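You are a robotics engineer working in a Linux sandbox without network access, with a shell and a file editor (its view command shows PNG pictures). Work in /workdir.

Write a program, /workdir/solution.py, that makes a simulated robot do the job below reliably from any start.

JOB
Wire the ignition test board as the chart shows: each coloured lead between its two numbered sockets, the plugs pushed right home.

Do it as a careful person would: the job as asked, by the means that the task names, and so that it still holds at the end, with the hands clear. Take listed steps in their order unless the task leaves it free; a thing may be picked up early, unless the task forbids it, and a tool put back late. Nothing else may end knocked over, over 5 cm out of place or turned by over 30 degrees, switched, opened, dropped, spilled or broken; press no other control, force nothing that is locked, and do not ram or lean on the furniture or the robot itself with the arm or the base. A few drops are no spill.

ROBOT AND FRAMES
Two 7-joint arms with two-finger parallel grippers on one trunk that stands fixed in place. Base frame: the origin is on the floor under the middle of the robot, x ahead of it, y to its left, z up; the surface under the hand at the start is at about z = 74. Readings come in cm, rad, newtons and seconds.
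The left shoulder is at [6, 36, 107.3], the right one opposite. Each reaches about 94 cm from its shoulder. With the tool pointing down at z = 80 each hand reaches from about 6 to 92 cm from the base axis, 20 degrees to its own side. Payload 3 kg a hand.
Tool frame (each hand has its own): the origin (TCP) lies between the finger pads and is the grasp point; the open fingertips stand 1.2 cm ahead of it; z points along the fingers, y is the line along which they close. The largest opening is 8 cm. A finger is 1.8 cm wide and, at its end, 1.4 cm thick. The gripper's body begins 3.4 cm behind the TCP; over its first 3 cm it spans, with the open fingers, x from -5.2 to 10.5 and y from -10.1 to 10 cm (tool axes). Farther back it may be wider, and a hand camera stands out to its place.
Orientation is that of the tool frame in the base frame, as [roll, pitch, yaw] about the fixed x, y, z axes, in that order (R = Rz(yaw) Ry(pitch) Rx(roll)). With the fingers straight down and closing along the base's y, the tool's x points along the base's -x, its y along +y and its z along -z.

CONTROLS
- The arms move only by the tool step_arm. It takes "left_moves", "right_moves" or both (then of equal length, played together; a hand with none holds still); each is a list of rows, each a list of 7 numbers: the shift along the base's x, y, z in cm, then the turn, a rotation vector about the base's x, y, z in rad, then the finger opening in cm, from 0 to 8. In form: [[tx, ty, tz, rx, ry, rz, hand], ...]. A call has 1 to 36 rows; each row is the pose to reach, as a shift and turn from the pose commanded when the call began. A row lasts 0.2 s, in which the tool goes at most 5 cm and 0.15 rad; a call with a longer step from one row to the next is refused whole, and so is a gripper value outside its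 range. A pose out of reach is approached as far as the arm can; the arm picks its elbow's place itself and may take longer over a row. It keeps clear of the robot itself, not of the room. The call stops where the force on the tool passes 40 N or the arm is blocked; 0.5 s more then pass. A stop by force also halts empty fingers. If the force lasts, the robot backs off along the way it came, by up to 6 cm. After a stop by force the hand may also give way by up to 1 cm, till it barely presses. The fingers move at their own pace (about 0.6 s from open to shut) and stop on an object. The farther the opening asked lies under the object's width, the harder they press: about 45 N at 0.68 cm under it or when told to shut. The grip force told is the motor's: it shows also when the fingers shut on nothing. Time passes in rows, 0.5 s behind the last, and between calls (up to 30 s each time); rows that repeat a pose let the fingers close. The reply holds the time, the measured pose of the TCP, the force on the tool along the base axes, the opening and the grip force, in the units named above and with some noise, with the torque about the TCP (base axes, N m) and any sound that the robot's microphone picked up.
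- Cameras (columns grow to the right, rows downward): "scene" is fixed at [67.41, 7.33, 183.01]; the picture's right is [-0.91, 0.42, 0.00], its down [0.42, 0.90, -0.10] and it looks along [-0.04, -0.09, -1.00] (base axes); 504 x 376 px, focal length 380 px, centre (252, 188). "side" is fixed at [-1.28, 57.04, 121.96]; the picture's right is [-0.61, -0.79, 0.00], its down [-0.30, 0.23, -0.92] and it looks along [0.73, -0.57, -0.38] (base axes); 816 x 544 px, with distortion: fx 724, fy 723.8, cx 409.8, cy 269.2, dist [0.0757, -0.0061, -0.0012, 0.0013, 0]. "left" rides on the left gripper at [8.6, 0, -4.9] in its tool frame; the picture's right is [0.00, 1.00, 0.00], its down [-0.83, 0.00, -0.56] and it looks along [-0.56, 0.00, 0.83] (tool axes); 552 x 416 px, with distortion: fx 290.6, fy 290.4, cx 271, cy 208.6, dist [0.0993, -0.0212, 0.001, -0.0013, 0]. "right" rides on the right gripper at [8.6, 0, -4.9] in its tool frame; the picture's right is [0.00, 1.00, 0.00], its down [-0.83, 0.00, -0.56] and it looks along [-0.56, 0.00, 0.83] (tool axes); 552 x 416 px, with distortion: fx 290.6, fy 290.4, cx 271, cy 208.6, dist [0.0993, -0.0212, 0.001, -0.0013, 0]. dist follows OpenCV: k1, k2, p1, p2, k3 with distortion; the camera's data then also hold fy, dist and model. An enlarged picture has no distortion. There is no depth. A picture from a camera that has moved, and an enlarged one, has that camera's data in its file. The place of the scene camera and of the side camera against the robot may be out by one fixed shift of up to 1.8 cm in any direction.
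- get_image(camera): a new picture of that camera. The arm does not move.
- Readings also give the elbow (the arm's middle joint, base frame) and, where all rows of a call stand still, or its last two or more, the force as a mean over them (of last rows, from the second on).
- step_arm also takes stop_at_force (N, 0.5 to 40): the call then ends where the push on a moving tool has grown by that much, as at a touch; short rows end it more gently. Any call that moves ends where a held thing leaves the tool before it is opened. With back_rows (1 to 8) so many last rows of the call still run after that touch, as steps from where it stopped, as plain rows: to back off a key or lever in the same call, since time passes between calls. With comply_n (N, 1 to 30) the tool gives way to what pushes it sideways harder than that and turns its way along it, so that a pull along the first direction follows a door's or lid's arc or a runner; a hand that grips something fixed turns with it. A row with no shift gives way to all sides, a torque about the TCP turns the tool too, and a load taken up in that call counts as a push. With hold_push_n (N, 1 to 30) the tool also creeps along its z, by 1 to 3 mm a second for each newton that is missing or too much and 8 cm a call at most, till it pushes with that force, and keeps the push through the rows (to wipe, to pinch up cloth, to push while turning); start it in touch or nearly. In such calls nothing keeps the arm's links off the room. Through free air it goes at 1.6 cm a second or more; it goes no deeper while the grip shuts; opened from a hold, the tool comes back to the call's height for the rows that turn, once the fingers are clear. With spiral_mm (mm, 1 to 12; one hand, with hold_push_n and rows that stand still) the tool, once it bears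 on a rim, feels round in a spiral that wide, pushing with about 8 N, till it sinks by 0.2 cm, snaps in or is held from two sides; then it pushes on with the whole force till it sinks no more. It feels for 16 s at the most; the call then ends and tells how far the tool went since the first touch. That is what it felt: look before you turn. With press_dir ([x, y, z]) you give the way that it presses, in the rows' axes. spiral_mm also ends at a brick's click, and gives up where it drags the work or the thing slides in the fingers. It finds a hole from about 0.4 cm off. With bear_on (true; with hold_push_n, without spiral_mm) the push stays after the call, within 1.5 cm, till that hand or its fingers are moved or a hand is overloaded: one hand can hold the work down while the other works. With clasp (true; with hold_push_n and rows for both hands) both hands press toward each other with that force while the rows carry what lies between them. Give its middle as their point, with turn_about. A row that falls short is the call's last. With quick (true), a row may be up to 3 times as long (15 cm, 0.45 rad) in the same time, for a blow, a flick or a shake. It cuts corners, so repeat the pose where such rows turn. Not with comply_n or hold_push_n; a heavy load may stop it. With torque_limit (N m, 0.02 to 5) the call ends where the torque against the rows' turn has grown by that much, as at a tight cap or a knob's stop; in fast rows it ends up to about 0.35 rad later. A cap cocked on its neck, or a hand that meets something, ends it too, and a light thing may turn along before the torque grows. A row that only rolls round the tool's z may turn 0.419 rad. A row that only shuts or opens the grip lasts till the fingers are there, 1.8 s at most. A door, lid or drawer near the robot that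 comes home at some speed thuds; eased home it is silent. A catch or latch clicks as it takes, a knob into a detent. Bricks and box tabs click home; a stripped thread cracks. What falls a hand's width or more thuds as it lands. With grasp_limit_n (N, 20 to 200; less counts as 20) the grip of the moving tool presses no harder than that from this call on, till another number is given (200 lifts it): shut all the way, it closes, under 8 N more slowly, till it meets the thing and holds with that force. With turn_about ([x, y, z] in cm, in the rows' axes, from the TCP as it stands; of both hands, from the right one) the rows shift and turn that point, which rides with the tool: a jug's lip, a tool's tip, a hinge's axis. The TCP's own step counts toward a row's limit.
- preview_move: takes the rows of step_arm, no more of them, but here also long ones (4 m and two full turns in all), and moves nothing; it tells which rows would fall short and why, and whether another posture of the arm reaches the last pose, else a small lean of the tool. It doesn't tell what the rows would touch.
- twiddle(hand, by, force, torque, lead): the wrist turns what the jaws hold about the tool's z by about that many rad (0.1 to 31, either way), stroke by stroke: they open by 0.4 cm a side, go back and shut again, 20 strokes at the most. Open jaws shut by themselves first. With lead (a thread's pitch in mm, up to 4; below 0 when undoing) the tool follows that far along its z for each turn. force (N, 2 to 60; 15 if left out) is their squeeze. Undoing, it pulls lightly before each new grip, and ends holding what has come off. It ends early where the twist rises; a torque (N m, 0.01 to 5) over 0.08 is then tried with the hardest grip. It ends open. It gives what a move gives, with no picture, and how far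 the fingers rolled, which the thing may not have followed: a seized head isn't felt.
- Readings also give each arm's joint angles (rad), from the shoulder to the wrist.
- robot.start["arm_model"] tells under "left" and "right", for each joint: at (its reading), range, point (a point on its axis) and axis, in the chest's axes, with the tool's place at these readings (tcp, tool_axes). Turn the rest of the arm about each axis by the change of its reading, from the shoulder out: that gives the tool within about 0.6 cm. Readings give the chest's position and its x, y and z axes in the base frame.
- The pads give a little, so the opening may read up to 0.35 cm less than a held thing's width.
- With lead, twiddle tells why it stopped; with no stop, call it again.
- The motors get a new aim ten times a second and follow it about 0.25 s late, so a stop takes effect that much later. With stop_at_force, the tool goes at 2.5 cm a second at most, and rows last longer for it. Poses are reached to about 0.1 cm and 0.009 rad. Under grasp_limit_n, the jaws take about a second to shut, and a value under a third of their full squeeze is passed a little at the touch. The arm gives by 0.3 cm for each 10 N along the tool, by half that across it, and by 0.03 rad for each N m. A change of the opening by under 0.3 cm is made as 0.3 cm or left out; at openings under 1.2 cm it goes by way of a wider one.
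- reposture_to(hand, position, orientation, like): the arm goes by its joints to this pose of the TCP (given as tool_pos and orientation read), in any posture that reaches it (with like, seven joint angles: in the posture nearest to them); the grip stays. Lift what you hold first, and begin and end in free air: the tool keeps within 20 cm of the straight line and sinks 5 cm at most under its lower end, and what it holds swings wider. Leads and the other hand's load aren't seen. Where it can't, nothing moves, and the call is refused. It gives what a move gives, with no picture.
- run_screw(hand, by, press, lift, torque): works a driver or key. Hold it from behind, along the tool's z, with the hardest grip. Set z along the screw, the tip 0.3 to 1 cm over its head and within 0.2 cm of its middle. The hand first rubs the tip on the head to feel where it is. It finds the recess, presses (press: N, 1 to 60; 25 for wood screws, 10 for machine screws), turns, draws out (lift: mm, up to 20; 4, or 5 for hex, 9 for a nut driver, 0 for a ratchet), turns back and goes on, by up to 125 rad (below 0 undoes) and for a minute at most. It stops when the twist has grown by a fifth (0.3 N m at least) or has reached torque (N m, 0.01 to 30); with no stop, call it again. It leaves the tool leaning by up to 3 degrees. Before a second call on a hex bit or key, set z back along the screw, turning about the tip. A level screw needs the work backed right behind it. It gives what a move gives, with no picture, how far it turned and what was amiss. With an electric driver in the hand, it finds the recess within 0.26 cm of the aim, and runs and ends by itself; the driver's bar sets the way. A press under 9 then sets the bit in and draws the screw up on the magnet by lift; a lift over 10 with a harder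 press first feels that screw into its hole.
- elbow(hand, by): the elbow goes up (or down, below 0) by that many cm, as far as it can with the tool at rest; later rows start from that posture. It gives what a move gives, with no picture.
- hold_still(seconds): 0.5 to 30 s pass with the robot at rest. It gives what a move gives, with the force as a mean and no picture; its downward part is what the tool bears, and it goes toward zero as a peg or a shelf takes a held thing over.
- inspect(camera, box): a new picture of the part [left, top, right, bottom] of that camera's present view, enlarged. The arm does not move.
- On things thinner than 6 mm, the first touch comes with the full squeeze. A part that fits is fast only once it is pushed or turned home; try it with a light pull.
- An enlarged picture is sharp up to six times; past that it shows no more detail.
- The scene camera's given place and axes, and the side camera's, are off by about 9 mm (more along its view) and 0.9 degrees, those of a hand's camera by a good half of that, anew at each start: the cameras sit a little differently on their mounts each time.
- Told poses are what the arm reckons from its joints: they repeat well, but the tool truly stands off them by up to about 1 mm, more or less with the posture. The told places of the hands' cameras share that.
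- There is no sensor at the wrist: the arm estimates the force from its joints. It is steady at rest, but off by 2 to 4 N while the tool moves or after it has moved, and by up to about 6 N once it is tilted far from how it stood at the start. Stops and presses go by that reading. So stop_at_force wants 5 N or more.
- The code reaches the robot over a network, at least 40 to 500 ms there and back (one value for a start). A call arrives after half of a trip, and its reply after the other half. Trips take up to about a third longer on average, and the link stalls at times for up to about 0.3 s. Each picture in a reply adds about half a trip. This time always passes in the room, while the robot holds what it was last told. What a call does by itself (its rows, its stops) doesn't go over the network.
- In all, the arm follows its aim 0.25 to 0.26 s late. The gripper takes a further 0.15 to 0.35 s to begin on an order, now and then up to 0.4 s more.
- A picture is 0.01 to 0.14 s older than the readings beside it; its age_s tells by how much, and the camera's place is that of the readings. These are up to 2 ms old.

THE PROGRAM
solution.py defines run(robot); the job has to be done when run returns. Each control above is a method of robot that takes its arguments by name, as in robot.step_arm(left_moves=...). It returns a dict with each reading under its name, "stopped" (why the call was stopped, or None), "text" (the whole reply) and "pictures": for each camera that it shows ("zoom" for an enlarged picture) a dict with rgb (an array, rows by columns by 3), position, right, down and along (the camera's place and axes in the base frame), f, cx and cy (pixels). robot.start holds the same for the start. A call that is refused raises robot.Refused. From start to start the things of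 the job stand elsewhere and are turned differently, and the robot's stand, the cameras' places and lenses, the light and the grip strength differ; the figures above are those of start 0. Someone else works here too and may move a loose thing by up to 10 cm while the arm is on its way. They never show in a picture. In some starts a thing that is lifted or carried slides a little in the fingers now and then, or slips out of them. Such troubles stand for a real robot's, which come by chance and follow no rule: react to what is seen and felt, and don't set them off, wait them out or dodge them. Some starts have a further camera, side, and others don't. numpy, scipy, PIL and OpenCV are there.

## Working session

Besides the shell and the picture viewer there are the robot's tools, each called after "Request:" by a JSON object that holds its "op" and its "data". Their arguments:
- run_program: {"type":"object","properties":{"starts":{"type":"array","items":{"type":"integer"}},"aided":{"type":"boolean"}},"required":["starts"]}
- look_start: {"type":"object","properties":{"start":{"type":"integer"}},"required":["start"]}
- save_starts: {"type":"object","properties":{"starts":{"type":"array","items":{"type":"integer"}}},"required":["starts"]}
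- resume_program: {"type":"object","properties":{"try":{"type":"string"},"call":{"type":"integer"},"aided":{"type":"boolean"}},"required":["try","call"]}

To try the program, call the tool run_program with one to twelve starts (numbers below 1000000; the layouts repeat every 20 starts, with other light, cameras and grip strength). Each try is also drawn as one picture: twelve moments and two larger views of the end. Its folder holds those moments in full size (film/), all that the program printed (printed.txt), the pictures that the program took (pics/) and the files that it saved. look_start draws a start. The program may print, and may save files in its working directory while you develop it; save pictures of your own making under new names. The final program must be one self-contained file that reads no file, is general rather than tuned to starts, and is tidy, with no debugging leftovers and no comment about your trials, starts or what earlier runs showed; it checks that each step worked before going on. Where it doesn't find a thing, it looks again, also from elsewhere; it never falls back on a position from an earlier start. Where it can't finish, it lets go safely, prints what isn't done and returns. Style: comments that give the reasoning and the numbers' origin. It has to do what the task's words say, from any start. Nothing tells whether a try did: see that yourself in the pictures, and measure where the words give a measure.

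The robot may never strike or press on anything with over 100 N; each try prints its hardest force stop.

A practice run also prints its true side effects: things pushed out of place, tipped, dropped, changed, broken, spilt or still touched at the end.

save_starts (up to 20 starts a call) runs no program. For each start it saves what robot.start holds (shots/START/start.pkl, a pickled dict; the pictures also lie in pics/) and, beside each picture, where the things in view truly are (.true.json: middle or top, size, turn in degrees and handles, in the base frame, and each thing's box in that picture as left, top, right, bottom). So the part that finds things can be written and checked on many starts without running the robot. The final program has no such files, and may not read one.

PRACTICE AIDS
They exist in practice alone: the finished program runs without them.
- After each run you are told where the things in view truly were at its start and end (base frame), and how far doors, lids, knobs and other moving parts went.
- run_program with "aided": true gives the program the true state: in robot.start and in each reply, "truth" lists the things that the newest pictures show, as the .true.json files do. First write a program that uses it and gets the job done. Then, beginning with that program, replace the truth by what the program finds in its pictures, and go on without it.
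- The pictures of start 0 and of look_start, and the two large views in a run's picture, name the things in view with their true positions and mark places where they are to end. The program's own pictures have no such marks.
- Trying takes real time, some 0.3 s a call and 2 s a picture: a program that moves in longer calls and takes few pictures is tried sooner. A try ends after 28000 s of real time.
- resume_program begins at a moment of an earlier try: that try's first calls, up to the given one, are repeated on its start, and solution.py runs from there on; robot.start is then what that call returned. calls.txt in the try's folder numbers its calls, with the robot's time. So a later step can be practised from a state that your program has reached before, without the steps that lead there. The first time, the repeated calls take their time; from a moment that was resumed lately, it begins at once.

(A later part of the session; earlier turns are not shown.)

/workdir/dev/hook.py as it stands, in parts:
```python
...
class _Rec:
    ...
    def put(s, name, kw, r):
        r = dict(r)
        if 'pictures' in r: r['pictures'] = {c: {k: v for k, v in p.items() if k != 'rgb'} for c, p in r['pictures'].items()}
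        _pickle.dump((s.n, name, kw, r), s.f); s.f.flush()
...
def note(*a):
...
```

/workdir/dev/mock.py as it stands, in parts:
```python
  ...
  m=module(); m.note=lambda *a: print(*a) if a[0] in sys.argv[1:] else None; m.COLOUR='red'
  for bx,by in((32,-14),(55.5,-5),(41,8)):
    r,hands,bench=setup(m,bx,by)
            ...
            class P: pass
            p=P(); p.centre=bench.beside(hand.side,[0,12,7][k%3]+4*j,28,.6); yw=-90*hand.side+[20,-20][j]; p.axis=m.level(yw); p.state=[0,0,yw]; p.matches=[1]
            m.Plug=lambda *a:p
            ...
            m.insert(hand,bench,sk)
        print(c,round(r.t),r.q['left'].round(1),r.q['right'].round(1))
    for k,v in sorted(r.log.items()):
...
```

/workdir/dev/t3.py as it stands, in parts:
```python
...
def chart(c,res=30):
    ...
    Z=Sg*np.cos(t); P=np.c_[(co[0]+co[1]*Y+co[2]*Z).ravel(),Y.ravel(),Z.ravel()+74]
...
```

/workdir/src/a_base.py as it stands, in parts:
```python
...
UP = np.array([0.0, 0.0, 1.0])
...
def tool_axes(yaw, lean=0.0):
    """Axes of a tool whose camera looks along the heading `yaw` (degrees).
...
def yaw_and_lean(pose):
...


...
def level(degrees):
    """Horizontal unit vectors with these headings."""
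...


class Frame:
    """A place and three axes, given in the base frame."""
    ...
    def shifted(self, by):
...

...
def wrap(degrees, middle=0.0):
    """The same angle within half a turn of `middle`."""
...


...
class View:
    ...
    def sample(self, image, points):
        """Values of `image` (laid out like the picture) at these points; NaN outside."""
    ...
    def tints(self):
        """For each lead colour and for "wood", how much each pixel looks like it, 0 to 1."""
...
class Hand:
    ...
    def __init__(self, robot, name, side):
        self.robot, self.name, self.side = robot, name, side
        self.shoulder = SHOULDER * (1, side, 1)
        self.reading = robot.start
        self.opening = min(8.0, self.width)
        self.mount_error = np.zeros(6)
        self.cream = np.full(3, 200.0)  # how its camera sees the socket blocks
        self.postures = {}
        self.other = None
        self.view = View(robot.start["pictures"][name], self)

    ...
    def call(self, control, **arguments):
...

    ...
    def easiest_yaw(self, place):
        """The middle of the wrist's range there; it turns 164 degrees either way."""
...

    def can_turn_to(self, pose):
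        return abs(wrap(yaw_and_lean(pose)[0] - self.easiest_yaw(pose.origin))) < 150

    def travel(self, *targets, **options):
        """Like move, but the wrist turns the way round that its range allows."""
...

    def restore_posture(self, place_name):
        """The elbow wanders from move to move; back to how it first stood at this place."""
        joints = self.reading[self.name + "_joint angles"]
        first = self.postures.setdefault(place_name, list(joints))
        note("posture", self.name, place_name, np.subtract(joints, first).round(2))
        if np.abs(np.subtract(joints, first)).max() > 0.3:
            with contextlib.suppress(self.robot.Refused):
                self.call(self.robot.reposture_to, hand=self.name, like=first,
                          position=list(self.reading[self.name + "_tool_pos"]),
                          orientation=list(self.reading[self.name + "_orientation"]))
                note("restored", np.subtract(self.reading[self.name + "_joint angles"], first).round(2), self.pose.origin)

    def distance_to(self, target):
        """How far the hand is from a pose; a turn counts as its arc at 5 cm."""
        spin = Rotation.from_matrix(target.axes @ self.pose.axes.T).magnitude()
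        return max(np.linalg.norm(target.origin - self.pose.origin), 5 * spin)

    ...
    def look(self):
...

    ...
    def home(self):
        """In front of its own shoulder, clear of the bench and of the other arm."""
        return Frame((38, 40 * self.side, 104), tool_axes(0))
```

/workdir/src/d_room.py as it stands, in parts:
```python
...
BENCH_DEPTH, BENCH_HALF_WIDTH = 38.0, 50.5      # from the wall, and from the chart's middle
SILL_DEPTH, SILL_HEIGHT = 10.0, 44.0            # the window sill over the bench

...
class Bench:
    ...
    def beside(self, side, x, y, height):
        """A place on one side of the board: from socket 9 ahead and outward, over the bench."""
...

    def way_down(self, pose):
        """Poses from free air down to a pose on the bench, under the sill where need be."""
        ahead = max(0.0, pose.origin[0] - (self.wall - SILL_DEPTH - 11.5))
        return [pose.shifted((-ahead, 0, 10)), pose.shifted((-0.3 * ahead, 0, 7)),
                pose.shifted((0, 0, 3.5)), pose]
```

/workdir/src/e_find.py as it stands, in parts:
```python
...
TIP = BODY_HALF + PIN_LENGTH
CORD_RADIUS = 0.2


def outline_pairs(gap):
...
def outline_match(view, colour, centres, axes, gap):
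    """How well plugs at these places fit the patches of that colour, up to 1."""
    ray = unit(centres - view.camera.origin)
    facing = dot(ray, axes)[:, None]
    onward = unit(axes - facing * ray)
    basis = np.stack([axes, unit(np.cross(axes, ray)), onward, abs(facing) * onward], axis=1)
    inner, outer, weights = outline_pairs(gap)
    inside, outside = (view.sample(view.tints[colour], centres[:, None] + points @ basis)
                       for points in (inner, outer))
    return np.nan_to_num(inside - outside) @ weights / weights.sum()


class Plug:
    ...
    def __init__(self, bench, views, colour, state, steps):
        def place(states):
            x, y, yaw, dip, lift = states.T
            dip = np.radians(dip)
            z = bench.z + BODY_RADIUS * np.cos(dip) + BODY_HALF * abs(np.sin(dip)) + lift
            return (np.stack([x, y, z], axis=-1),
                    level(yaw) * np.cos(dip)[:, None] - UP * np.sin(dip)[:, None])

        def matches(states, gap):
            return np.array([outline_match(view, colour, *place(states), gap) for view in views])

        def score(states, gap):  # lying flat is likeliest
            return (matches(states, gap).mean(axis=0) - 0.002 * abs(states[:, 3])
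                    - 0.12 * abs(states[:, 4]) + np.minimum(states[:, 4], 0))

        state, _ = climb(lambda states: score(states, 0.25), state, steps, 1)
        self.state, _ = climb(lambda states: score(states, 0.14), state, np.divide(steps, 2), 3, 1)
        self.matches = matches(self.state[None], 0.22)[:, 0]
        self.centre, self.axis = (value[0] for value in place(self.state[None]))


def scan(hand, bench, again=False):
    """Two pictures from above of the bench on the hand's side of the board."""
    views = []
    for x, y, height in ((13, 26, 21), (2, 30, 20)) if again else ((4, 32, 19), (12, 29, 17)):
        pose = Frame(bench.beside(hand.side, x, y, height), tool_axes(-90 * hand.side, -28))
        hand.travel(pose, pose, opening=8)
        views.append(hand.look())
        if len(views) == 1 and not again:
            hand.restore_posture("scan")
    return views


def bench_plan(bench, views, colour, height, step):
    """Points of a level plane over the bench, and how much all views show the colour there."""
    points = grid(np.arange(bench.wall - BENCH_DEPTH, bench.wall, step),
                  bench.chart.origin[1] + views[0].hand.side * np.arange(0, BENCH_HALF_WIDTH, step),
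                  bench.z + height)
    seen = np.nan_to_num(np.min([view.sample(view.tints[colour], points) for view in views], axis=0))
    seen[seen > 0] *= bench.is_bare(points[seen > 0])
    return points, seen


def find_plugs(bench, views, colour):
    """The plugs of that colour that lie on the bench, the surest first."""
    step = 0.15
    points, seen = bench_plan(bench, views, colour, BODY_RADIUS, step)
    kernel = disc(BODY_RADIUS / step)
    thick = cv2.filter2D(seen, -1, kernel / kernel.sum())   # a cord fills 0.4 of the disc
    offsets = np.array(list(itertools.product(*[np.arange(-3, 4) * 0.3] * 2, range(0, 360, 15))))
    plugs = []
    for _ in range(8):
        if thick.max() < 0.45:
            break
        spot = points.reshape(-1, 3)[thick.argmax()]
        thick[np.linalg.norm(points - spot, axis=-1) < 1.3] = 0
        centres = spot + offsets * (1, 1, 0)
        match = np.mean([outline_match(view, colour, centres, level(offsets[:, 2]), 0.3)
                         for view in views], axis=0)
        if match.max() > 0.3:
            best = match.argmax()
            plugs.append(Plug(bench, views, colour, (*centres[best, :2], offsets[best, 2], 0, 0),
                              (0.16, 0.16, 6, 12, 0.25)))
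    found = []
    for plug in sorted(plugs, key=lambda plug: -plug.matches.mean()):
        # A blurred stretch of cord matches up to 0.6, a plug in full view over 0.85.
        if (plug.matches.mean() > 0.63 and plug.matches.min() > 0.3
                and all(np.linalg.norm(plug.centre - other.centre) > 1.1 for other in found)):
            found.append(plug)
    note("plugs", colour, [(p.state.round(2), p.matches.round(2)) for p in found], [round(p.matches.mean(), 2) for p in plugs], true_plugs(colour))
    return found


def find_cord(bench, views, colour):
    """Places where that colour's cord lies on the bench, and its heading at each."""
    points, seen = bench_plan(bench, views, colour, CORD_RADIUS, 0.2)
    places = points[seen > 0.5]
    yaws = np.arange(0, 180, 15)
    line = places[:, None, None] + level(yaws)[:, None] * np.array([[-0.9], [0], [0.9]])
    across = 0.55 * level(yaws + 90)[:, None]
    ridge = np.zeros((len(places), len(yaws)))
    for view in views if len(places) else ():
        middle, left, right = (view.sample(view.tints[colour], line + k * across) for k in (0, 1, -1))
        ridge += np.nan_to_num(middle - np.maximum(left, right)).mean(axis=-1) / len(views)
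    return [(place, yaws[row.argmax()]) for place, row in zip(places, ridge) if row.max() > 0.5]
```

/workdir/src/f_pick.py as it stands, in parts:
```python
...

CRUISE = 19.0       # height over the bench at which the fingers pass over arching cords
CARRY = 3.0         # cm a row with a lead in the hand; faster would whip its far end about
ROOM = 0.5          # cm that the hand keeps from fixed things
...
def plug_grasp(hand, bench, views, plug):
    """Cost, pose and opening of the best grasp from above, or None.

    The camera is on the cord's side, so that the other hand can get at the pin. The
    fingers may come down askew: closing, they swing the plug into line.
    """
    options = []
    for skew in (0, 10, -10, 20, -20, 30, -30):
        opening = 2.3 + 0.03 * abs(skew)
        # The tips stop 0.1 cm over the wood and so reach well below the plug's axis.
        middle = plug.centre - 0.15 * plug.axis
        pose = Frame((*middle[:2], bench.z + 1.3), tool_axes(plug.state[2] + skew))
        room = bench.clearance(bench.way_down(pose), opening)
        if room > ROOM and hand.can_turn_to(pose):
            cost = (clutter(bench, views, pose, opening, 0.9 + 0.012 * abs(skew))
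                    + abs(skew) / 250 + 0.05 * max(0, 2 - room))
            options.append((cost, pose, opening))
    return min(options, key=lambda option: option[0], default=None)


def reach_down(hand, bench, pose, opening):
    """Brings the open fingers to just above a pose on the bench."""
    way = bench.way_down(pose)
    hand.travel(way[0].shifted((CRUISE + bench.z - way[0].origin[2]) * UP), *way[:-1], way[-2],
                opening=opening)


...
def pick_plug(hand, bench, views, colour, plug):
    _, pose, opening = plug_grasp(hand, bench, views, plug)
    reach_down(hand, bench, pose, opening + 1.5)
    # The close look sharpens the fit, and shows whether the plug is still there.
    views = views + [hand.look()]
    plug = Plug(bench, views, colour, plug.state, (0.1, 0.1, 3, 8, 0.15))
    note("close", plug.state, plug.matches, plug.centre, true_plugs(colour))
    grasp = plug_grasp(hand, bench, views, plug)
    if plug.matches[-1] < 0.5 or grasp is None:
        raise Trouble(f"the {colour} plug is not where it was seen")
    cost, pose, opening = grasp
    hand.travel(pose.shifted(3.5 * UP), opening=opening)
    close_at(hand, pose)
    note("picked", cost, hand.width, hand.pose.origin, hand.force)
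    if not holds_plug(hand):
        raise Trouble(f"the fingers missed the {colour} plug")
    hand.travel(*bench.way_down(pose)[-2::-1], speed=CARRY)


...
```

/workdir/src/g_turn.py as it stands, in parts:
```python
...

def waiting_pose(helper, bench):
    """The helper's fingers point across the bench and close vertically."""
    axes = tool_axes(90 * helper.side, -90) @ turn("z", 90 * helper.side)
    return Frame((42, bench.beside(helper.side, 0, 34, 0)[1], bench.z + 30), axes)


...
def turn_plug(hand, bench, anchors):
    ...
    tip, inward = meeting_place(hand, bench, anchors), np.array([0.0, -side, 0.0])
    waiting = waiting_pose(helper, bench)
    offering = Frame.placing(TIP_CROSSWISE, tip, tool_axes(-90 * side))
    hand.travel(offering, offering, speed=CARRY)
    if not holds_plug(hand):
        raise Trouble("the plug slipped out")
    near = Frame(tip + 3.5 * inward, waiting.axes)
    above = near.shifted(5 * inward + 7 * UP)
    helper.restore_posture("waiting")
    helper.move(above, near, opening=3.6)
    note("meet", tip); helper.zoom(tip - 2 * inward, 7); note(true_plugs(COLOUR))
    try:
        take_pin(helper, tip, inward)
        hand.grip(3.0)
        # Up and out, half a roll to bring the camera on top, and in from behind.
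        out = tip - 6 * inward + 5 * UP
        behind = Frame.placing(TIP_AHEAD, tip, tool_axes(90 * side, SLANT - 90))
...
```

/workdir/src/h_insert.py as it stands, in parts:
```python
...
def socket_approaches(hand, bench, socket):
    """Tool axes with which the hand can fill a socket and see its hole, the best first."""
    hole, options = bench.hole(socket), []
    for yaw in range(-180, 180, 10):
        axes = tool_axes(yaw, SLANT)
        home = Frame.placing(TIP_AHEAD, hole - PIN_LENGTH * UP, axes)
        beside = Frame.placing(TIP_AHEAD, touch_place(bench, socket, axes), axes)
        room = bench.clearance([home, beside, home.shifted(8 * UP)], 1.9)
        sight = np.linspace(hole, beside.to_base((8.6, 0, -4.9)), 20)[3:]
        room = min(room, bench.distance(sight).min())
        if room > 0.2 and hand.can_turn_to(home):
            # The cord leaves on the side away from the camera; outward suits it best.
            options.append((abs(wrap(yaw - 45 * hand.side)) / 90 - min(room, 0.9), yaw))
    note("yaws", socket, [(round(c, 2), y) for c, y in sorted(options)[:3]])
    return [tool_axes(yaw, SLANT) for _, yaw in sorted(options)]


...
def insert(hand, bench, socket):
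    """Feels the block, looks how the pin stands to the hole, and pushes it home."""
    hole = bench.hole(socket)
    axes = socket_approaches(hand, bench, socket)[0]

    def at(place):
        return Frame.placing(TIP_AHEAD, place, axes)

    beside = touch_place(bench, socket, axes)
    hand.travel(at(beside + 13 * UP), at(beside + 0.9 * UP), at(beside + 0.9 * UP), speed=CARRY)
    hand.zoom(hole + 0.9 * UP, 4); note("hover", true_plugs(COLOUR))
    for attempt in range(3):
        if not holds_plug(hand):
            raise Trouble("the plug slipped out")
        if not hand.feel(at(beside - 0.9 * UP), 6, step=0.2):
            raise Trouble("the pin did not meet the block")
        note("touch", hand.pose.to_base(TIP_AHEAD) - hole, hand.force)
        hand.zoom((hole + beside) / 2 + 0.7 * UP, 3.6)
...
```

```bash
cd /workdir && python3 - <<'EOF'
s=open('src/a_base.py').read()
i=s.index('    def restore_posture'); j=s.index('    def distance_to')
s=s[:i]+'''    def restore_posture(self, like):
        """The elbow wanders from move to move; this puts it back, the tool staying put."""
        joints = np.array(self.reading[self.name + "_joint angles"])
        note("posture", self.name, joints.round(2))
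        if abs(joints[2] - like[2]) > 0.3 or abs(joints[4] - like[4]) > 0.7:
            with contextlib.suppress(self.robot.Refused):
                self.call(self.robot.reposture_to, hand=self.name, like=list(like),
                          position=list(self.reading[self.name + "_tool_pos"]),
                          orientation=list(self.reading[self.name + "_orientation"]))
                note("restored", np.round(self.reading[self.name + "_joint angles"], 2), self.pose.origin)

'''+s[j:]
s=s.replace('''        self.postures = {}
''','')
s=s.replace('''    def can_turn_to(self, pose):
        return abs(wrap(yaw_and_lean(pose)[0] - self.easiest_yaw(pose.origin))) < 150
''','''    def wrist_turn(self, pose):
        return abs(wrap(yaw_and_lean(pose)[0] - self.easiest_yaw(pose.origin)))
''')
s=s.replace('''        return Frame((38, 40 * self.side, 104), tool_axes(0))''','''        return Frame((42, 40 * self.side, 102), tool_axes(0))''')
open('src/a_base.py','w').write(s)

s=open('src/e_find.py').read()
i=s.index('def scan('); j=s.index('def bench_plan')
s=s[:i]+'''def scan(hand, bench, again=False):
    """Two pictures from above of the bench on the hand's side of the board."""
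    views = []
    for x, y, height in ((12, 31, 22), (7, 20, 21)) if again else ((7, 32, 19), (12, 25, 18)):
        pose = Frame(bench.beside(hand.side, x, y, height), tool_axes(-90 * hand.side, -28))
        hand.travel(pose, pose, opening=8)
        if not views:
            hand.restore_posture(SCAN_POSTURE)
        views.append(hand.look())
    return views


'''+s[j:]
s=s.replace('''CORD_RADIUS = 0.2
''','''CORD_RADIUS = 0.2
SCAN_POSTURE = (0.2, 0.0, 0.0, 2.4, -0.5, 0.9, -1.4)    # joint angles with the elbow on top
''')
s=s.replace('''    """How well plugs at these places fit the patches of that colour, up to 1."""''','''    """How well plugs at these places fit the patches of that colour, up to 1; NaN if hidden."""''')
s=s.replace('''    return np.nan_to_num(inside - outside) @ weights / weights.sum()
''','''    shown = np.isfinite(inside - outside) @ weights
    return np.where(shown > 0.75 * weights.sum(),
                    np.nan_to_num(inside - outside) @ weights / np.maximum(shown, 1), np.nan)


def agreed(matches):
    """Mean over the views; one that does not show the place counts as a fair match."""
    return np.nan_to_num(matches, nan=0.6).mean(axis=0) * np.isfinite(matches).any(axis=0)
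''')
s=s.replace('''return (matches(states, gap).mean(axis=0) - 0.002''','''return (agreed(matches(states, gap)) - 0.002''')
s=s.replace('''        self.centre, self.axis = (''','''        self.match = agreed(self.matches)
        self.centre, self.axis = (''')
s=s.replace('''    seen = np.nan_to_num(np.min([view.sample(view.tints[colour], points) for view in views], axis=0))''','''    seen = np.nan_to_num(np.fmin.reduce([view.sample(view.tints[colour], points) for view in views]))''')
s=s.replace('''        match = np.mean([outline_match(view, colour, centres, level(offsets[:, 2]), 0.3)
                         for view in views], axis=0)''','''        match = agreed([outline_match(view, colour, centres, level(offsets[:, 2]), 0.3)
                        for view in views])''')
s=s.replace('''key=lambda plug: -plug.matches.mean()''','''key=lambda plug: -plug.match''')
s=s.replace('''plug.matches.mean() > 0.63 and plug.matches.min() > 0.3''','''plug.match > 0.63 and np.nanmin(plug.matches) > 0.3''')
s=s.replace('''round(p.matches.mean(), 2)''','''float(p.match.round(2))''')
i=s.index('    ridge = np.zeros(')
s=s[:i]+'''    ridges = []
    for view in views if len(places) else ():
        middle, left, right = (view.sample(view.tints[colour], line + k * across) for k in (0, 1, -1))
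        ridges.append((middle - np.maximum(left, right)).mean(axis=-1))
    return [(place, yaws[row.argmax()]) for place, row in zip(places, np.atleast_1d(agreed(ridges)))
            if row.max() > 0.5] if ridges else []
'''
open('src/e_find.py','w').write(s)

s=open('src/f_pick.py').read()
s=s.replace('hand.can_turn_to(pose)','hand.wrist_turn(pose) < 148')
s=s.replace('if plug.matches[-1] < 0.5 or','if not plug.matches[-1] > 0.5 or')
s=s.replace('''    hand.travel(way[0].shifted((CRUISE + bench.z - way[0].origin[2]) * UP), *way[:-1], way[-2],
                opening=opening)''','''    hand.travel(*way[:-1], way[-2], opening=opening)''')
open('src/f_pick.py','w').write(s)

s=open('src/d_room.py').read()
i=s.index('    def way_down')
s=s[:i]+'''    def way_down(self, pose):
        """Poses from free air down to a pose on the bench.

        High up, the hand has to stay out from under the sill (it is 11.5 cm wide from
        its middle), and the arm cannot fold much closer than x = 39.
        """
        x = pose.origin[0]
        shift = np.clip(x, NEAREST_X, self.wall - SILL_DEPTH - 11.5) - x
        return [pose.shifted((shift, 0, 16)), pose.shifted((shift, 0, 10)),
                pose.shifted((0.3 * shift, 0, 7)), pose.shifted((0, 0, 3.5)), pose]
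'''
s=s.replace('''SILL_DEPTH, SILL_HEIGHT''','''NEAREST_X = 39.0
SILL_DEPTH, SILL_HEIGHT''',1)
open('src/d_room.py','w').write(s)
s=open('src/f_pick.py').read()
s=s.replace('''CRUISE = 19.0       # height over the bench at which the fingers pass over arching cords
''','')
s=s.replace('''    hand.travel(*bench.way_down(pose)[-2::-1], speed=CARRY)''','''    hand.travel(*bench.way_down(pose)[-2:0:-1], speed=CARRY)''')
open('src/f_pick.py','w').write(s)

s=open('src/g_turn.py').read()
s=s.replace('helper.restore_posture("waiting")','helper.restore_posture(WAITING_POSTURE)')
s=s.replace('''

def waiting_pose''','''WAITING_POSTURE = (-0.3, 0.5, -0.2, 2.1, 1.2, 2.1, -1.1)  # joint angles with the elbow on top


def waiting_pose''',1)
s=s.replace('return Frame((42, bench','return Frame((46, bench')
open('src/g_turn.py','w').write(s)

s=open('src/h_insert.py').read()
s=s.replace('hand.can_turn_to(home)','hand.wrist_turn(home) < 128')
s=s.replace('''    hand.travel(at(beside + 13 * UP), at(''','''    # Upright first, or the wrist would swing round toward the chart.
    over = at(beside + 13 * UP)
    hand.travel(Frame((hand.pose.origin + over.origin) / 2, tool_axes(45 * hand.side, -10)),
                over, at(''')
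s=s.replace("wrap(yaw - 45 * hand.side)","wrap(yaw - 40 * hand.side)")
open('src/h_insert.py','w').write(s)
s=open('dev/mock.py').read()
s=s.replace("((32,-14),(55.5,-5),(41,8))","((32,-14),(32,6),(55.5,-14),(55.5,8),(41,8))").replace("print(c,round(r.t)","k%3==2 and print(c,round(r.t)").replace("[0,12,7]","[3,12,7]")
open('dev/mock.py','w').write(s)
EOF
python3 dev/mock.py 2>&1 | tail -90;  python3 dev/mock.py posture restored | awk 'NR<=8 || (NR>=14 && NR<=24)'
```

```text
white 362 [ 1.   0.1 -0.1  2.3 -0.3  0.7  1.3] [-0.4  0.3 -0.4  2.1  1.   2.1 -1.1]
black 740 [-0.2 -0.   0.1  2.6  1.5  1.6 -1. ] [ 0.3 -0.3  0.2  2.8 -0.1  0.5  0.6]
   ('hands', 'take_pin') (0.64, 'left [ 41.  -33.3  96. ]')
   ('hands', 'turn_plug') (0.87, 'left [41.  13.4 96.7]')
   ('ik', 'insert') (-0.39, 'right [ 32. -26.  89.]')
   ('ik', 'scan') (-0.06, 'right [ 32. -28.  96.]')
   ('joint', 'close_at') (0.06, 'right j4 [ 35. -42.  77.]')
   ('joint', 'insert') (0.0, 'right j4 [ 34. -30.  94.]')
   ('joint', 'pick_plug') (0.03, 'right j4 [ 35. -42.  79.]')
   ('joint', 'reach_down') (0.03, 'right j4 [ 35. -42.  79.]')
   ('joint', 'scan') (0.0, 'right j4 [ 32. -28.  96.]')
   ('joint', 'turn_plug') (0.12, 'right j4 [ 40. -42.  88.]')
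   ('room', 'insert') (-0.09, 'left [39.9 -1.2 79.7]')
white 373 [ 0.7 -0.3 -0.1  2.7 -0.4  0.7  1.7] [-0.5  0.   0.1  2.5  1.3  1.8 -1. ]
black 740 [-0.4  0.2 -0.2  2.3  1.1  1.9 -1. ] [ 0.6  0.1  0.3  2.3 -0.3  0.6  1.1]
   ('hands', 'take_pin') (0.64, 'left [ 41.  -13.4  96. ]')
   ('hands', 'turn_plug') (0.87, 'left [41.  33.4 96.7]')
   ('ik', 'insert') (-0.26, 'left [32. 20. 80.]')
   ('joint', 'close_at') (0.04, 'left j4 [35. 34. 77.]')
   ('joint', 'insert') (0.0, 'left j7 [40. 22. 80.]')
   ('joint', 'pick_plug') (0.01, 'left j4 [35. 34. 79.]')
   ('joint', 'reach_down') (0.01, 'left j4 [35. 34. 79.]')
   ('joint', 'scan') (0.06, 'left j4 [33. 22. 95.]')
   ('joint', 'turn_plug') (0.11, 'left j4 [40. 34. 88.]')
   ('room', 'insert') (-0.09, 'left [31.9  6.  79.7]')
white 368 [ 0.5  0.5  0.2  1.7 -0.3  0.8  1. ] [-0.4  0.3 -0.3  2.1  1.   2.1 -1.1]
black 745 [-0.2 -0.   0.1  2.6  1.5  1.6 -1. ] [ 0.1  0.3  0.2  2.1 -0.2  0.6  0.5]
   ('hands', 'take_pin') (0.64, 'left [ 53.5 -33.3  96. ]')
   ('hands', 'turn_plug') (0.87, 'left [64.5 13.4 96.7]')
   ('joint', 'insert') (0.16, 'right j7 [ 55. -17.  80.]')
   ('room', 'insert') (-0.09, 'left [ 55.4 -14.   79.7]')
white 367 [ 0.4  0.3 -0.   2.  -0.3  0.8  1.6] [-0.4  0.   0.1  2.5  1.3  1.7 -1. ]
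black 738 [-0.4  0.2 -0.2  2.3  1.1  2.  -1. ] [ 0.5  0.6  0.2  1.6 -0.3  0.8  0.8]
   ('hands', 'take_pin') (0.64, 'left [ 64.5 -11.4  96. ]')
   ('hands', 'turn_plug') (0.87, 'left [54.3 35.4 96.7]')
   ('joint', 'insert') (0.12, 'left j7 [55.  8. 80.]')
   ('room', 'insert') (-0.09, 'right [55.4 19.1 79.7]')
white 371 [ 0.4 -0.1  0.1  2.5 -0.3  0.7  1.6] [-0.4  0.   0.1  2.5  1.3  1.7 -1. ]
black 734 [-0.4  0.2 -0.2  2.3  1.1  2.  -1. ] [ 0.5  0.3  0.3  2.1 -0.4  0.7  1. ]
   ('hands', 'take_pin') (0.64, 'left [ 50.  -11.4  96. ]')
   ('hands', 'turn_plug') (0.87, 'left [50.  35.4 96.7]')
   ('joint', 'insert') (0.0, 'left j7 [41.  8. 80.]')
   ('room', 'insert') (-0.09, 'right [40.9 19.1 79.7]')
posture left [ 0.45 -0.11  0.2   2.58 -0.43  1.02 -0.63]
posture right [-0.05  0.39 -0.75  2.12  1.06  2.21 -1.12]
restored [-0.41  0.31 -0.36  2.14  1.    2.1  -1.06] [ 46. -48. 104.]
posture left [ 0.54 -0.11  0.12  2.58 -0.44  1.03 -0.62]
posture right [-0.41  0.31 -0.36  2.14  1.    2.1  -1.06]
posture left [ 0.58 -0.11  0.08  2.58 -0.44  1.03 -0.62]
posture right [-0.41  0.31 -0.36  2.14  1.    2.1  -1.06]
posture left [ 0.66 -0.11 -0.01  2.58 -0.45  1.03 -0.61]
white 362 [ 1.   0.1 -0.1  2.3 -0.3  0.7  1.3] [-0.4  0.3 -0.4  2.1  1.   2.1 -1.1]
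posture right [-0.28 -0.36  0.13  2.89 -0.74  0.67 -1.12]
posture left [ 1.44 -1.32 -1.57  2.7   0.43  0.63 -0.39]
restored [-0.12 -0.02 -0.01  2.58  1.46  1.64 -1.  ] [ 46.  20. 104.]
posture right [ 0.06 -0.36 -0.23  2.87 -0.89  0.76 -1.02]
posture left [-0.16 -0.02  0.03  2.58  1.46  1.64 -1.  ]
posture right [ 0.26 -0.39 -0.43  2.86 -0.96  0.82 -0.97]
restored [-0.06 -0.36 -0.09  2.88 -0.84  0.73 -1.06] [ 39. -46.  93.]
posture left [-0.2  -0.02  0.07  2.58  1.46  1.64 -1.  ]
posture right [-2.    1.09  1.89  2.8  -1.45  1.58 -0.72]
restored [-0.06 -0.36 -0.09  2.88 -0.84  0.73 -1.06] [ 39. -46.  93.]
```

```bash
cd /workdir && ls && ls src dev && wc -l src/*.py && cat dev/build.sh && cat src/a_base.py
```

```text
__pycache__
dev
pics
runs
shots
solution.py
src
start0
v
dev:
base0.py
build.sh
geo0.py
hook.py
kin.py
lg.py
m.py
mock.py
mont.py
replay.py
t1.py
t10.py
t11.py
t2.py
t3.py
t4.py
t5.py
t6.py
t7.py
t8.py
t9.py
truths.py
x1.py
x2.py

src:
a_base.py
b_survey.py
c_chart.py
d_room.py
e_find.py
f_pick.py
g_turn.py
h_insert.py
  369 src/a_base.py
  166 src/b_survey.py
   88 src/c_chart.py
   94 src/d_room.py
  141 src/e_find.py
  123 src/f_pick.py
   82 src/g_turn.py
  118 src/h_insert.py
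 1181 total
#!/bin/sh
# usage: build.sh [extra files]  -> solution.py with the development hook
cd /workdir && cat src/*.py "$@" dev/hook.py > solution.py && python3 -m py_compile solution.py
"""Wires the ignition test board as its chart shows."""
import contextlib
import functools
import itertools

import cv2
import numpy as np
from scipy.optimize import least_squares, linear_sum_assignment
from scipy.spatial.transform import Rotation

UP = np.array([0.0, 0.0, 1.0])


class Trouble(Exception):
    """A step did not work; the caller decides whether to try again."""


# ---------------------------------------------------------------- geometry

def turn(axis, degrees):
    return Rotation.from_euler(axis, degrees, degrees=True).as_matrix()


def tool_axes(yaw, lean=0.0):
    """Axes of a tool whose camera looks along the heading `yaw` (degrees).

    With lean 0 the fingers point straight down. A positive lean swings them
    toward the heading and lowers the camera, a negative one raises it.
    """
    return turn("z", yaw) @ turn("y", -lean) @ np.diag([-1.0, 1.0, -1.0])


def yaw_and_lean(pose):
    yaw = heading(pose.axes[:, 1]) - 90
    return yaw, np.degrees(np.arctan2(pose.axes[:, 2] @ level(yaw), -pose.axes[2, 2]))


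def unit(v):
    v = np.asarray(v, float)
    return v / np.maximum(np.linalg.norm(v, axis=-1, keepdims=True), 1e-9)


def dot(a, b):
    return np.sum(a * b, axis=-1)


def heading(v):
    return np.degrees(np.arctan2(v[1], v[0]))


def level(degrees):
    """Horizontal unit vectors with these headings."""
    angle = np.radians(degrees)
    return np.stack([np.cos(angle), np.sin(angle), 0 * angle], axis=-1)


class Frame:
    """A place and three axes, given in the base frame."""

    def __init__(self, origin, axes):
        self.origin = np.array(origin, float)
        self.axes = np.array(axes, float)

    def to_base(self, points):
        return np.asarray(points, float) @ self.axes.T + self.origin

    def to_local(self, points):
        return (np.asarray(points, float) - self.origin) @ self.axes

    def shifted(self, by):
        return Frame(self.origin + by, self.axes)

    @staticmethod
    def placing(local_point, at, axes):
        """The frame with these axes that has its point `local_point` at `at`."""
        return Frame(np.asarray(at, float) - axes @ np.asarray(local_point, float), axes)


def grid(xs, ys, z=0.0):
    """Points of a plane as an array of len(xs) rows and len(ys) columns."""
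    x, y = np.meshgrid(xs, ys, indexing="ij")
    return np.stack([x, y, np.full(x.shape, z)], axis=-1)


def disc(outer, inner=-1.0):
    """Structuring element: a disc or a ring, radii in pixels."""
    reach = np.arange(-int(outer), int(outer) + 1)
    r = np.hypot(*np.meshgrid(reach, reach))
    return ((r <= outer) & (r > inner)).astype(np.uint8)


def corners(low, high):
    return np.array(list(itertools.product(*zip(low, high))), float)


def wrap(degrees, middle=0.0):
    """The same angle within half a turn of `middle`."""
    return (degrees - middle + 180) % 360 - 180 + middle


def ramp(value, low, high):
    return np.clip((value - low) / (high - low), 0, 1)


def climb(score, start, steps, rounds, reach=2):
    """Best parameters near `start` and their score, by a grid that halves each round.

    `score` rates many parameter rows at once.
    """
    best, steps = np.array(start, float), np.array(steps, float)
    for _ in range(rounds):
        offsets = np.array(list(itertools.product(range(-reach, reach + 1), repeat=len(best))))
        trials = best + offsets * steps
        values = score(trials)
        best, steps, reach = trials[values.argmax()], steps / 2, min(reach, 2)
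    return best, values.max()


# ---------------------------------------------------------------- pictures

HUES = ("red", "blue", "yellow", "green")
COLOURS = HUES + ("white", "black")


def hue_maps(relative):
    """Likeness to each hue and to no hue at all, and the log brightness.

    Colours come relative to the cream of the socket blocks, which takes out the
    camera's cast. In log(R/G), log(G/B) the wood then lies at (0.17, 0.2), red at
    (0.9, 0), blue (-0.35, -0.6), yellow (0.1, 0.9), green (-0.7, 0.4), and white and
    black near (-0.04, -0.08). The limits lie about half way between.
    """
    logs = np.log(relative + 0.04).astype(np.float32)
    u, v = logs[..., 0] - logs[..., 1], logs[..., 1] - logs[..., 2]
    return {"red": ramp(u - abs(v), 0.25, 0.6),
            "blue": ramp(-v - 0.3 * u, 0.3, 0.5),
            "yellow": ramp(v - abs(u - 0.1), 0.3, 0.58),
            "green": ramp(v - 2 * u, 0.3, 0.7) * ramp(-u, 0.1, 0.25),
            "plain": 1 - ramp(np.hypot(u + 0.04, v + 0.08), 0.17, 0.29)}, logs.mean(axis=-1)


class View:
    """A hand camera's picture, with the error of the camera's mount taken out."""

    def __init__(self, picture, hand):
        self.rgb = picture["rgb"].astype(np.float32)
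        told = np.array([picture["right"], picture["down"], picture["along"]], float).T
        self.told = Frame(picture["position"], Rotation.from_matrix(told).as_matrix())
        self.focal = np.array([picture["f"], picture.get("fy", picture["f"])])
        self.centre = np.array([picture["cx"], picture["cy"]])
        self.dist = np.array(picture.get("dist", np.zeros(5)), float)
        self.hand, self.tool, self.opening = hand, hand.pose, hand.width
        self.correct(hand.mount_error)

    def correct(self, error):
        self.camera = Frame(self.told.to_base(error[:3]),
                            self.told.axes @ Rotation.from_rotvec(error[3:]).as_matrix())

    def project(self, points):
        """Pixels of base-frame points; far outside the picture for those not in view."""
        q = self.camera.to_local(points)
        depth = np.maximum(q[..., 2], 1e-6)
        x, y = q[..., 0] / depth, q[..., 1] / depth
        r2 = np.minimum(x * x + y * y, 2.5)  # the lens polynomial folds back farther out
        k1, k2, p1, p2, k3 = self.dist
        radial = 1 + r2 * (k1 + r2 * (k2 + r2 * k3))
        bent = np.stack([x * radial + 2 * p1 * x * y + p2 * (r2 + 2 * x * x),
                         y * radial + 2 * p2 * x * y + p1 * (r2 + 2 * y * y)], axis=-1)
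        return np.where(r2[..., None] < 2.5, bent * self.focal + self.centre, -1e4)

    def sample(self, image, points):
        """Values of `image` (laid out like the picture) at these points; NaN outside."""
        pixels = self.project(points).astype(np.float32)
        flat = pixels.reshape(-1, 2)
        padded = np.pad(flat, ((0, -len(flat) % 256), (0, 0))).reshape(-1, 256, 2)
        values = cv2.remap(image, padded, None, cv2.INTER_LINEAR, borderValue=(np.nan,) * 4)
        return values.reshape(-1, *image.shape[2:])[:len(flat)].reshape(
            pixels.shape[:-1] + image.shape[2:])

    def without_fingers(self, image):
        """A copy of `image` with NaN where the camera's own fingers are."""
        hidden = np.zeros(image.shape[:2], np.uint8)
        for side in (-1, 1):
            inner = self.opening / 2 - 0.2
            finger = np.vstack([corners((-1.1, inner, 1.4), (1.1, inner + 1.9, -0.7)),
                                corners((-1.4, inner, -2.2), (1.4, inner + 3.1, -3.4))])
            pixels = self.project(self.tool.to_base(finger * (1, side, 1)))
            pixels = pixels[pixels[:, 0] > -1e3].astype(np.int32)
            cv2.fillConvexPoly(hidden, cv2.convexHull(pixels), 1)
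        result = image.copy()
        result[hidden > 0] = np.nan
        return result

    def grey(self):
        return self.without_fingers(self.rgb.mean(axis=2))

    def tints(self):
        """For each lead colour and for "wood", how much each pixel looks like it, 0 to 1."""
        hues, light = hue_maps(self.rgb / self.hand.cream)
        wood = 1.001 - np.max(list(hues.values()), axis=0)
        # White and black count against the wood near by, so that shadows do not matter.
        light -= cv2.blur(light * wood, (121, 121)) / cv2.blur(wood, (121, 121))
        # Blur takes the plain hue from a thin cord, but leaves it bright or dark. A glint
        # on black plastic is about as bright as the wood.
        plain, hueless = hues.pop("plain"), 1 - np.max(list(hues.values()), axis=0)
        hues.update(white=np.maximum(plain * ramp(light, 0.1, 0.35), hueless * ramp(light, 0.35, 0.7)),
                    black=np.maximum(plain * ramp(light, 0.2, -0.1), hueless * ramp(light, -0.25, -0.55)),
                    wood=wood)
        return {name: self.without_fingers(cv2.GaussianBlur(image, (0, 0), 0.7))
                for name, image in hues.items()}


# ---------------------------------------------------------------- the robot

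ROW_SHIFT = 4.5     # cm a row; the robot allows 5
ROW_TURN = 0.135    # rad a row; the robot allows 0.15
ROW_ROLL = 0.35     # rad a row about the fingers' own axis; the robot allows 0.419
MAX_ROWS = 36
SHOULDER = np.array([6.0, 36.0, 107.3])


class Hand:
    """One arm with its gripper and camera. `side` is 1 for the left, -1 for the right."""

    def __init__(self, robot, name, side):
        self.robot, self.name, self.side = robot, name, side
        self.shoulder = SHOULDER * (1, side, 1)
        self.reading = robot.start
        self.opening = min(8.0, self.width)
        self.mount_error = np.zeros(6)
        self.cream = np.full(3, 200.0)  # how its camera sees the socket blocks
        self.other = None
        self.view = View(robot.start["pictures"][name], self)

    @property
    def pose(self):
        return Frame(self.reading[self.name + "_tool_pos"],
                     Rotation.from_euler("xyz", self.reading[self.name + "_orientation"]).as_matrix())

    @property
    def width(self):
        return self.reading[self.name + "_width"]

    @property
    def force(self):
        return np.array(self.reading[self.name + "_contact_force"])

    def call(self, control, **arguments):
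        self.reading = self.other.reading = control(**arguments)
        return self.reading

    def path(self, targets, speed):
        """Poses, one a row, along straight lines through the targets."""
        poses, last = [], self.pose
        for target in targets:
            shift = target.origin - last.origin
            spin = Rotation.from_matrix(target.axes @ last.axes.T).as_rotvec()
            rolls = not shift.any() and np.allclose(target.axes[:, 2], last.axes[:, 2])
            count = max(1, int(np.ceil(max(
                np.linalg.norm(shift) / speed,
                np.linalg.norm(spin) / (ROW_ROLL if rolls else ROW_TURN)))))
            poses += [Frame(last.origin + shift * k / count,
                            Rotation.from_rotvec(spin * k / count).as_matrix() @ last.axes)
                      for k in range(1, count + 1)]
            last = target
        return poses

    def rows(self, poses):
        start = self.pose
        return [[*map(float, pose.origin - start.origin),
                 *map(float, Rotation.from_matrix(pose.axes @ start.axes.T).as_rotvec()),
                 float(self.opening)] for pose in poses]

    def move(self, *targets, opening=None, speed=ROW_SHIFT):
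        """Goes through the targets in free air; raises Trouble if it does not get there."""
        if opening is not None:
            self.opening = opening
        poses = self.path(targets, speed)
        while poses:
            rows = self.rows(poses[:MAX_ROWS])
            # A row's turn is a rotation vector, which flips over at half a turn.
            rows = rows[:1] + list(itertools.takewhile(
                lambda row: np.linalg.norm(row[3:6]) < 2.9, rows[1:]))
            reply = self.call(self.robot.step_arm, **{self.name + "_moves": rows})
            goal, poses = poses[len(rows) - 1], poses[len(rows):]
            if reply["stopped"]:
                raise Trouble(f"{self.name} hand: {reply['stopped']}")
            if "out of reach" in reply["text"] and self.distance_to(goal) > 0.5:
                raise Trouble(f"the {self.name} hand cannot reach {np.round(goal.origin)}")
            if poses:
                poses = self.path(poses[:1], ROW_SHIFT) + poses[1:]

    def easiest_yaw(self, place):
        """The middle of the wrist's range there; it turns 164 degrees either way."""
        return heading(place - self.shoulder) - 45 * self.side

    def wrist_turn(self, pose):
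        return abs(wrap(yaw_and_lean(pose)[0] - self.easiest_yaw(pose.origin)))

    def travel(self, *targets, **options):
        """Like move, but the wrist turns the way round that its range allows."""
        def values(pose):
            yaw, lean = yaw_and_lean(pose)
            return np.array([*pose.origin, wrap(yaw, self.easiest_yaw(pose.origin)), lean])

        poses = []
        for start, end in itertools.pairwise(map(values, (self.pose, *targets))):
            parts = int(abs(end - start)[3:].max() / 50) + 1
            poses += [Frame(step[:3], tool_axes(*step[3:]))
                      for step in np.linspace(start, end, parts + 1)[1:]]
        self.move(*poses, **options)

    def restore_posture(self, like):
        """The elbow wanders from move to move; this puts it back, the tool staying put."""
        joints = np.array(self.reading[self.name + "_joint angles"])
        note("posture", self.name, joints.round(2))
        if abs(joints[2] - like[2]) > 0.3 or abs(joints[4] - like[4]) > 0.7:
            with contextlib.suppress(self.robot.Refused):
                self.call(self.robot.reposture_to, hand=self.name, like=list(like),
                          position=list(self.reading[self.name + "_tool_pos"]),
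                          orientation=list(self.reading[self.name + "_orientation"]))
                note("restored", np.round(self.reading[self.name + "_joint angles"], 2), self.pose.origin)

    def distance_to(self, target):
        """How far the hand is from a pose; a turn counts as its arc at 5 cm."""
        spin = Rotation.from_matrix(target.axes @ self.pose.axes.T).magnitude()
        return max(np.linalg.norm(target.origin - self.pose.origin), 5 * spin)

    def settle(self, target, within=0.05):
        """A move ends some 0.1 cm off; repeating it takes that out."""
        for _ in range(2):
            if self.distance_to(target) > within:
                self.move(target)

    def grip(self, opening):
        self.opening = opening
        still = [0.0] * 6 + [float(opening)]
        self.call(self.robot.step_arm, **{self.name + "_moves": [still, still]})
        return self.width

    def feel(self, target, force, step=0.25):
        """Moves slowly toward the target; True if that force stopped it on the way."""
        rows = self.rows(self.path([target], step)[:MAX_ROWS])
        reply = self.call(self.robot.step_arm, stop_at_force=force,
                          **{self.name + "_moves": rows})
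        return bool(reply["stopped"])

    def look(self):
        picture = self.robot.get_image(camera=self.name)["pictures"][self.name]
        self.view = View(picture, self)
        return self.view

    def zoom(self, point, span):
        """An enlarged picture that is `span` cm high at that point."""
        last = self.view
        last.correct(self.mount_error)
        point = last.tool.to_base(self.pose.to_local(point))  # the camera rides with the tool
        size = np.array(last.rgb.shape[1::-1], float)
        scale = span * last.focal[1] / last.camera.to_local(point)[2] / size[1]
        half = size * np.clip(scale, 1 / 6, 0.9) / 2
        middle = np.clip(last.project(point), half, size - half - 1)
        box = [int(v) for v in (*(middle - half), *(middle + half))]
        return View(self.robot.inspect(camera=self.name, box=box)["pictures"]["zoom"], self)

    def home(self):
        """In front of its own shoulder, clear of the bench and of the other arm."""
        return Frame((42, 40 * self.side, 102), tool_axes(0))
```

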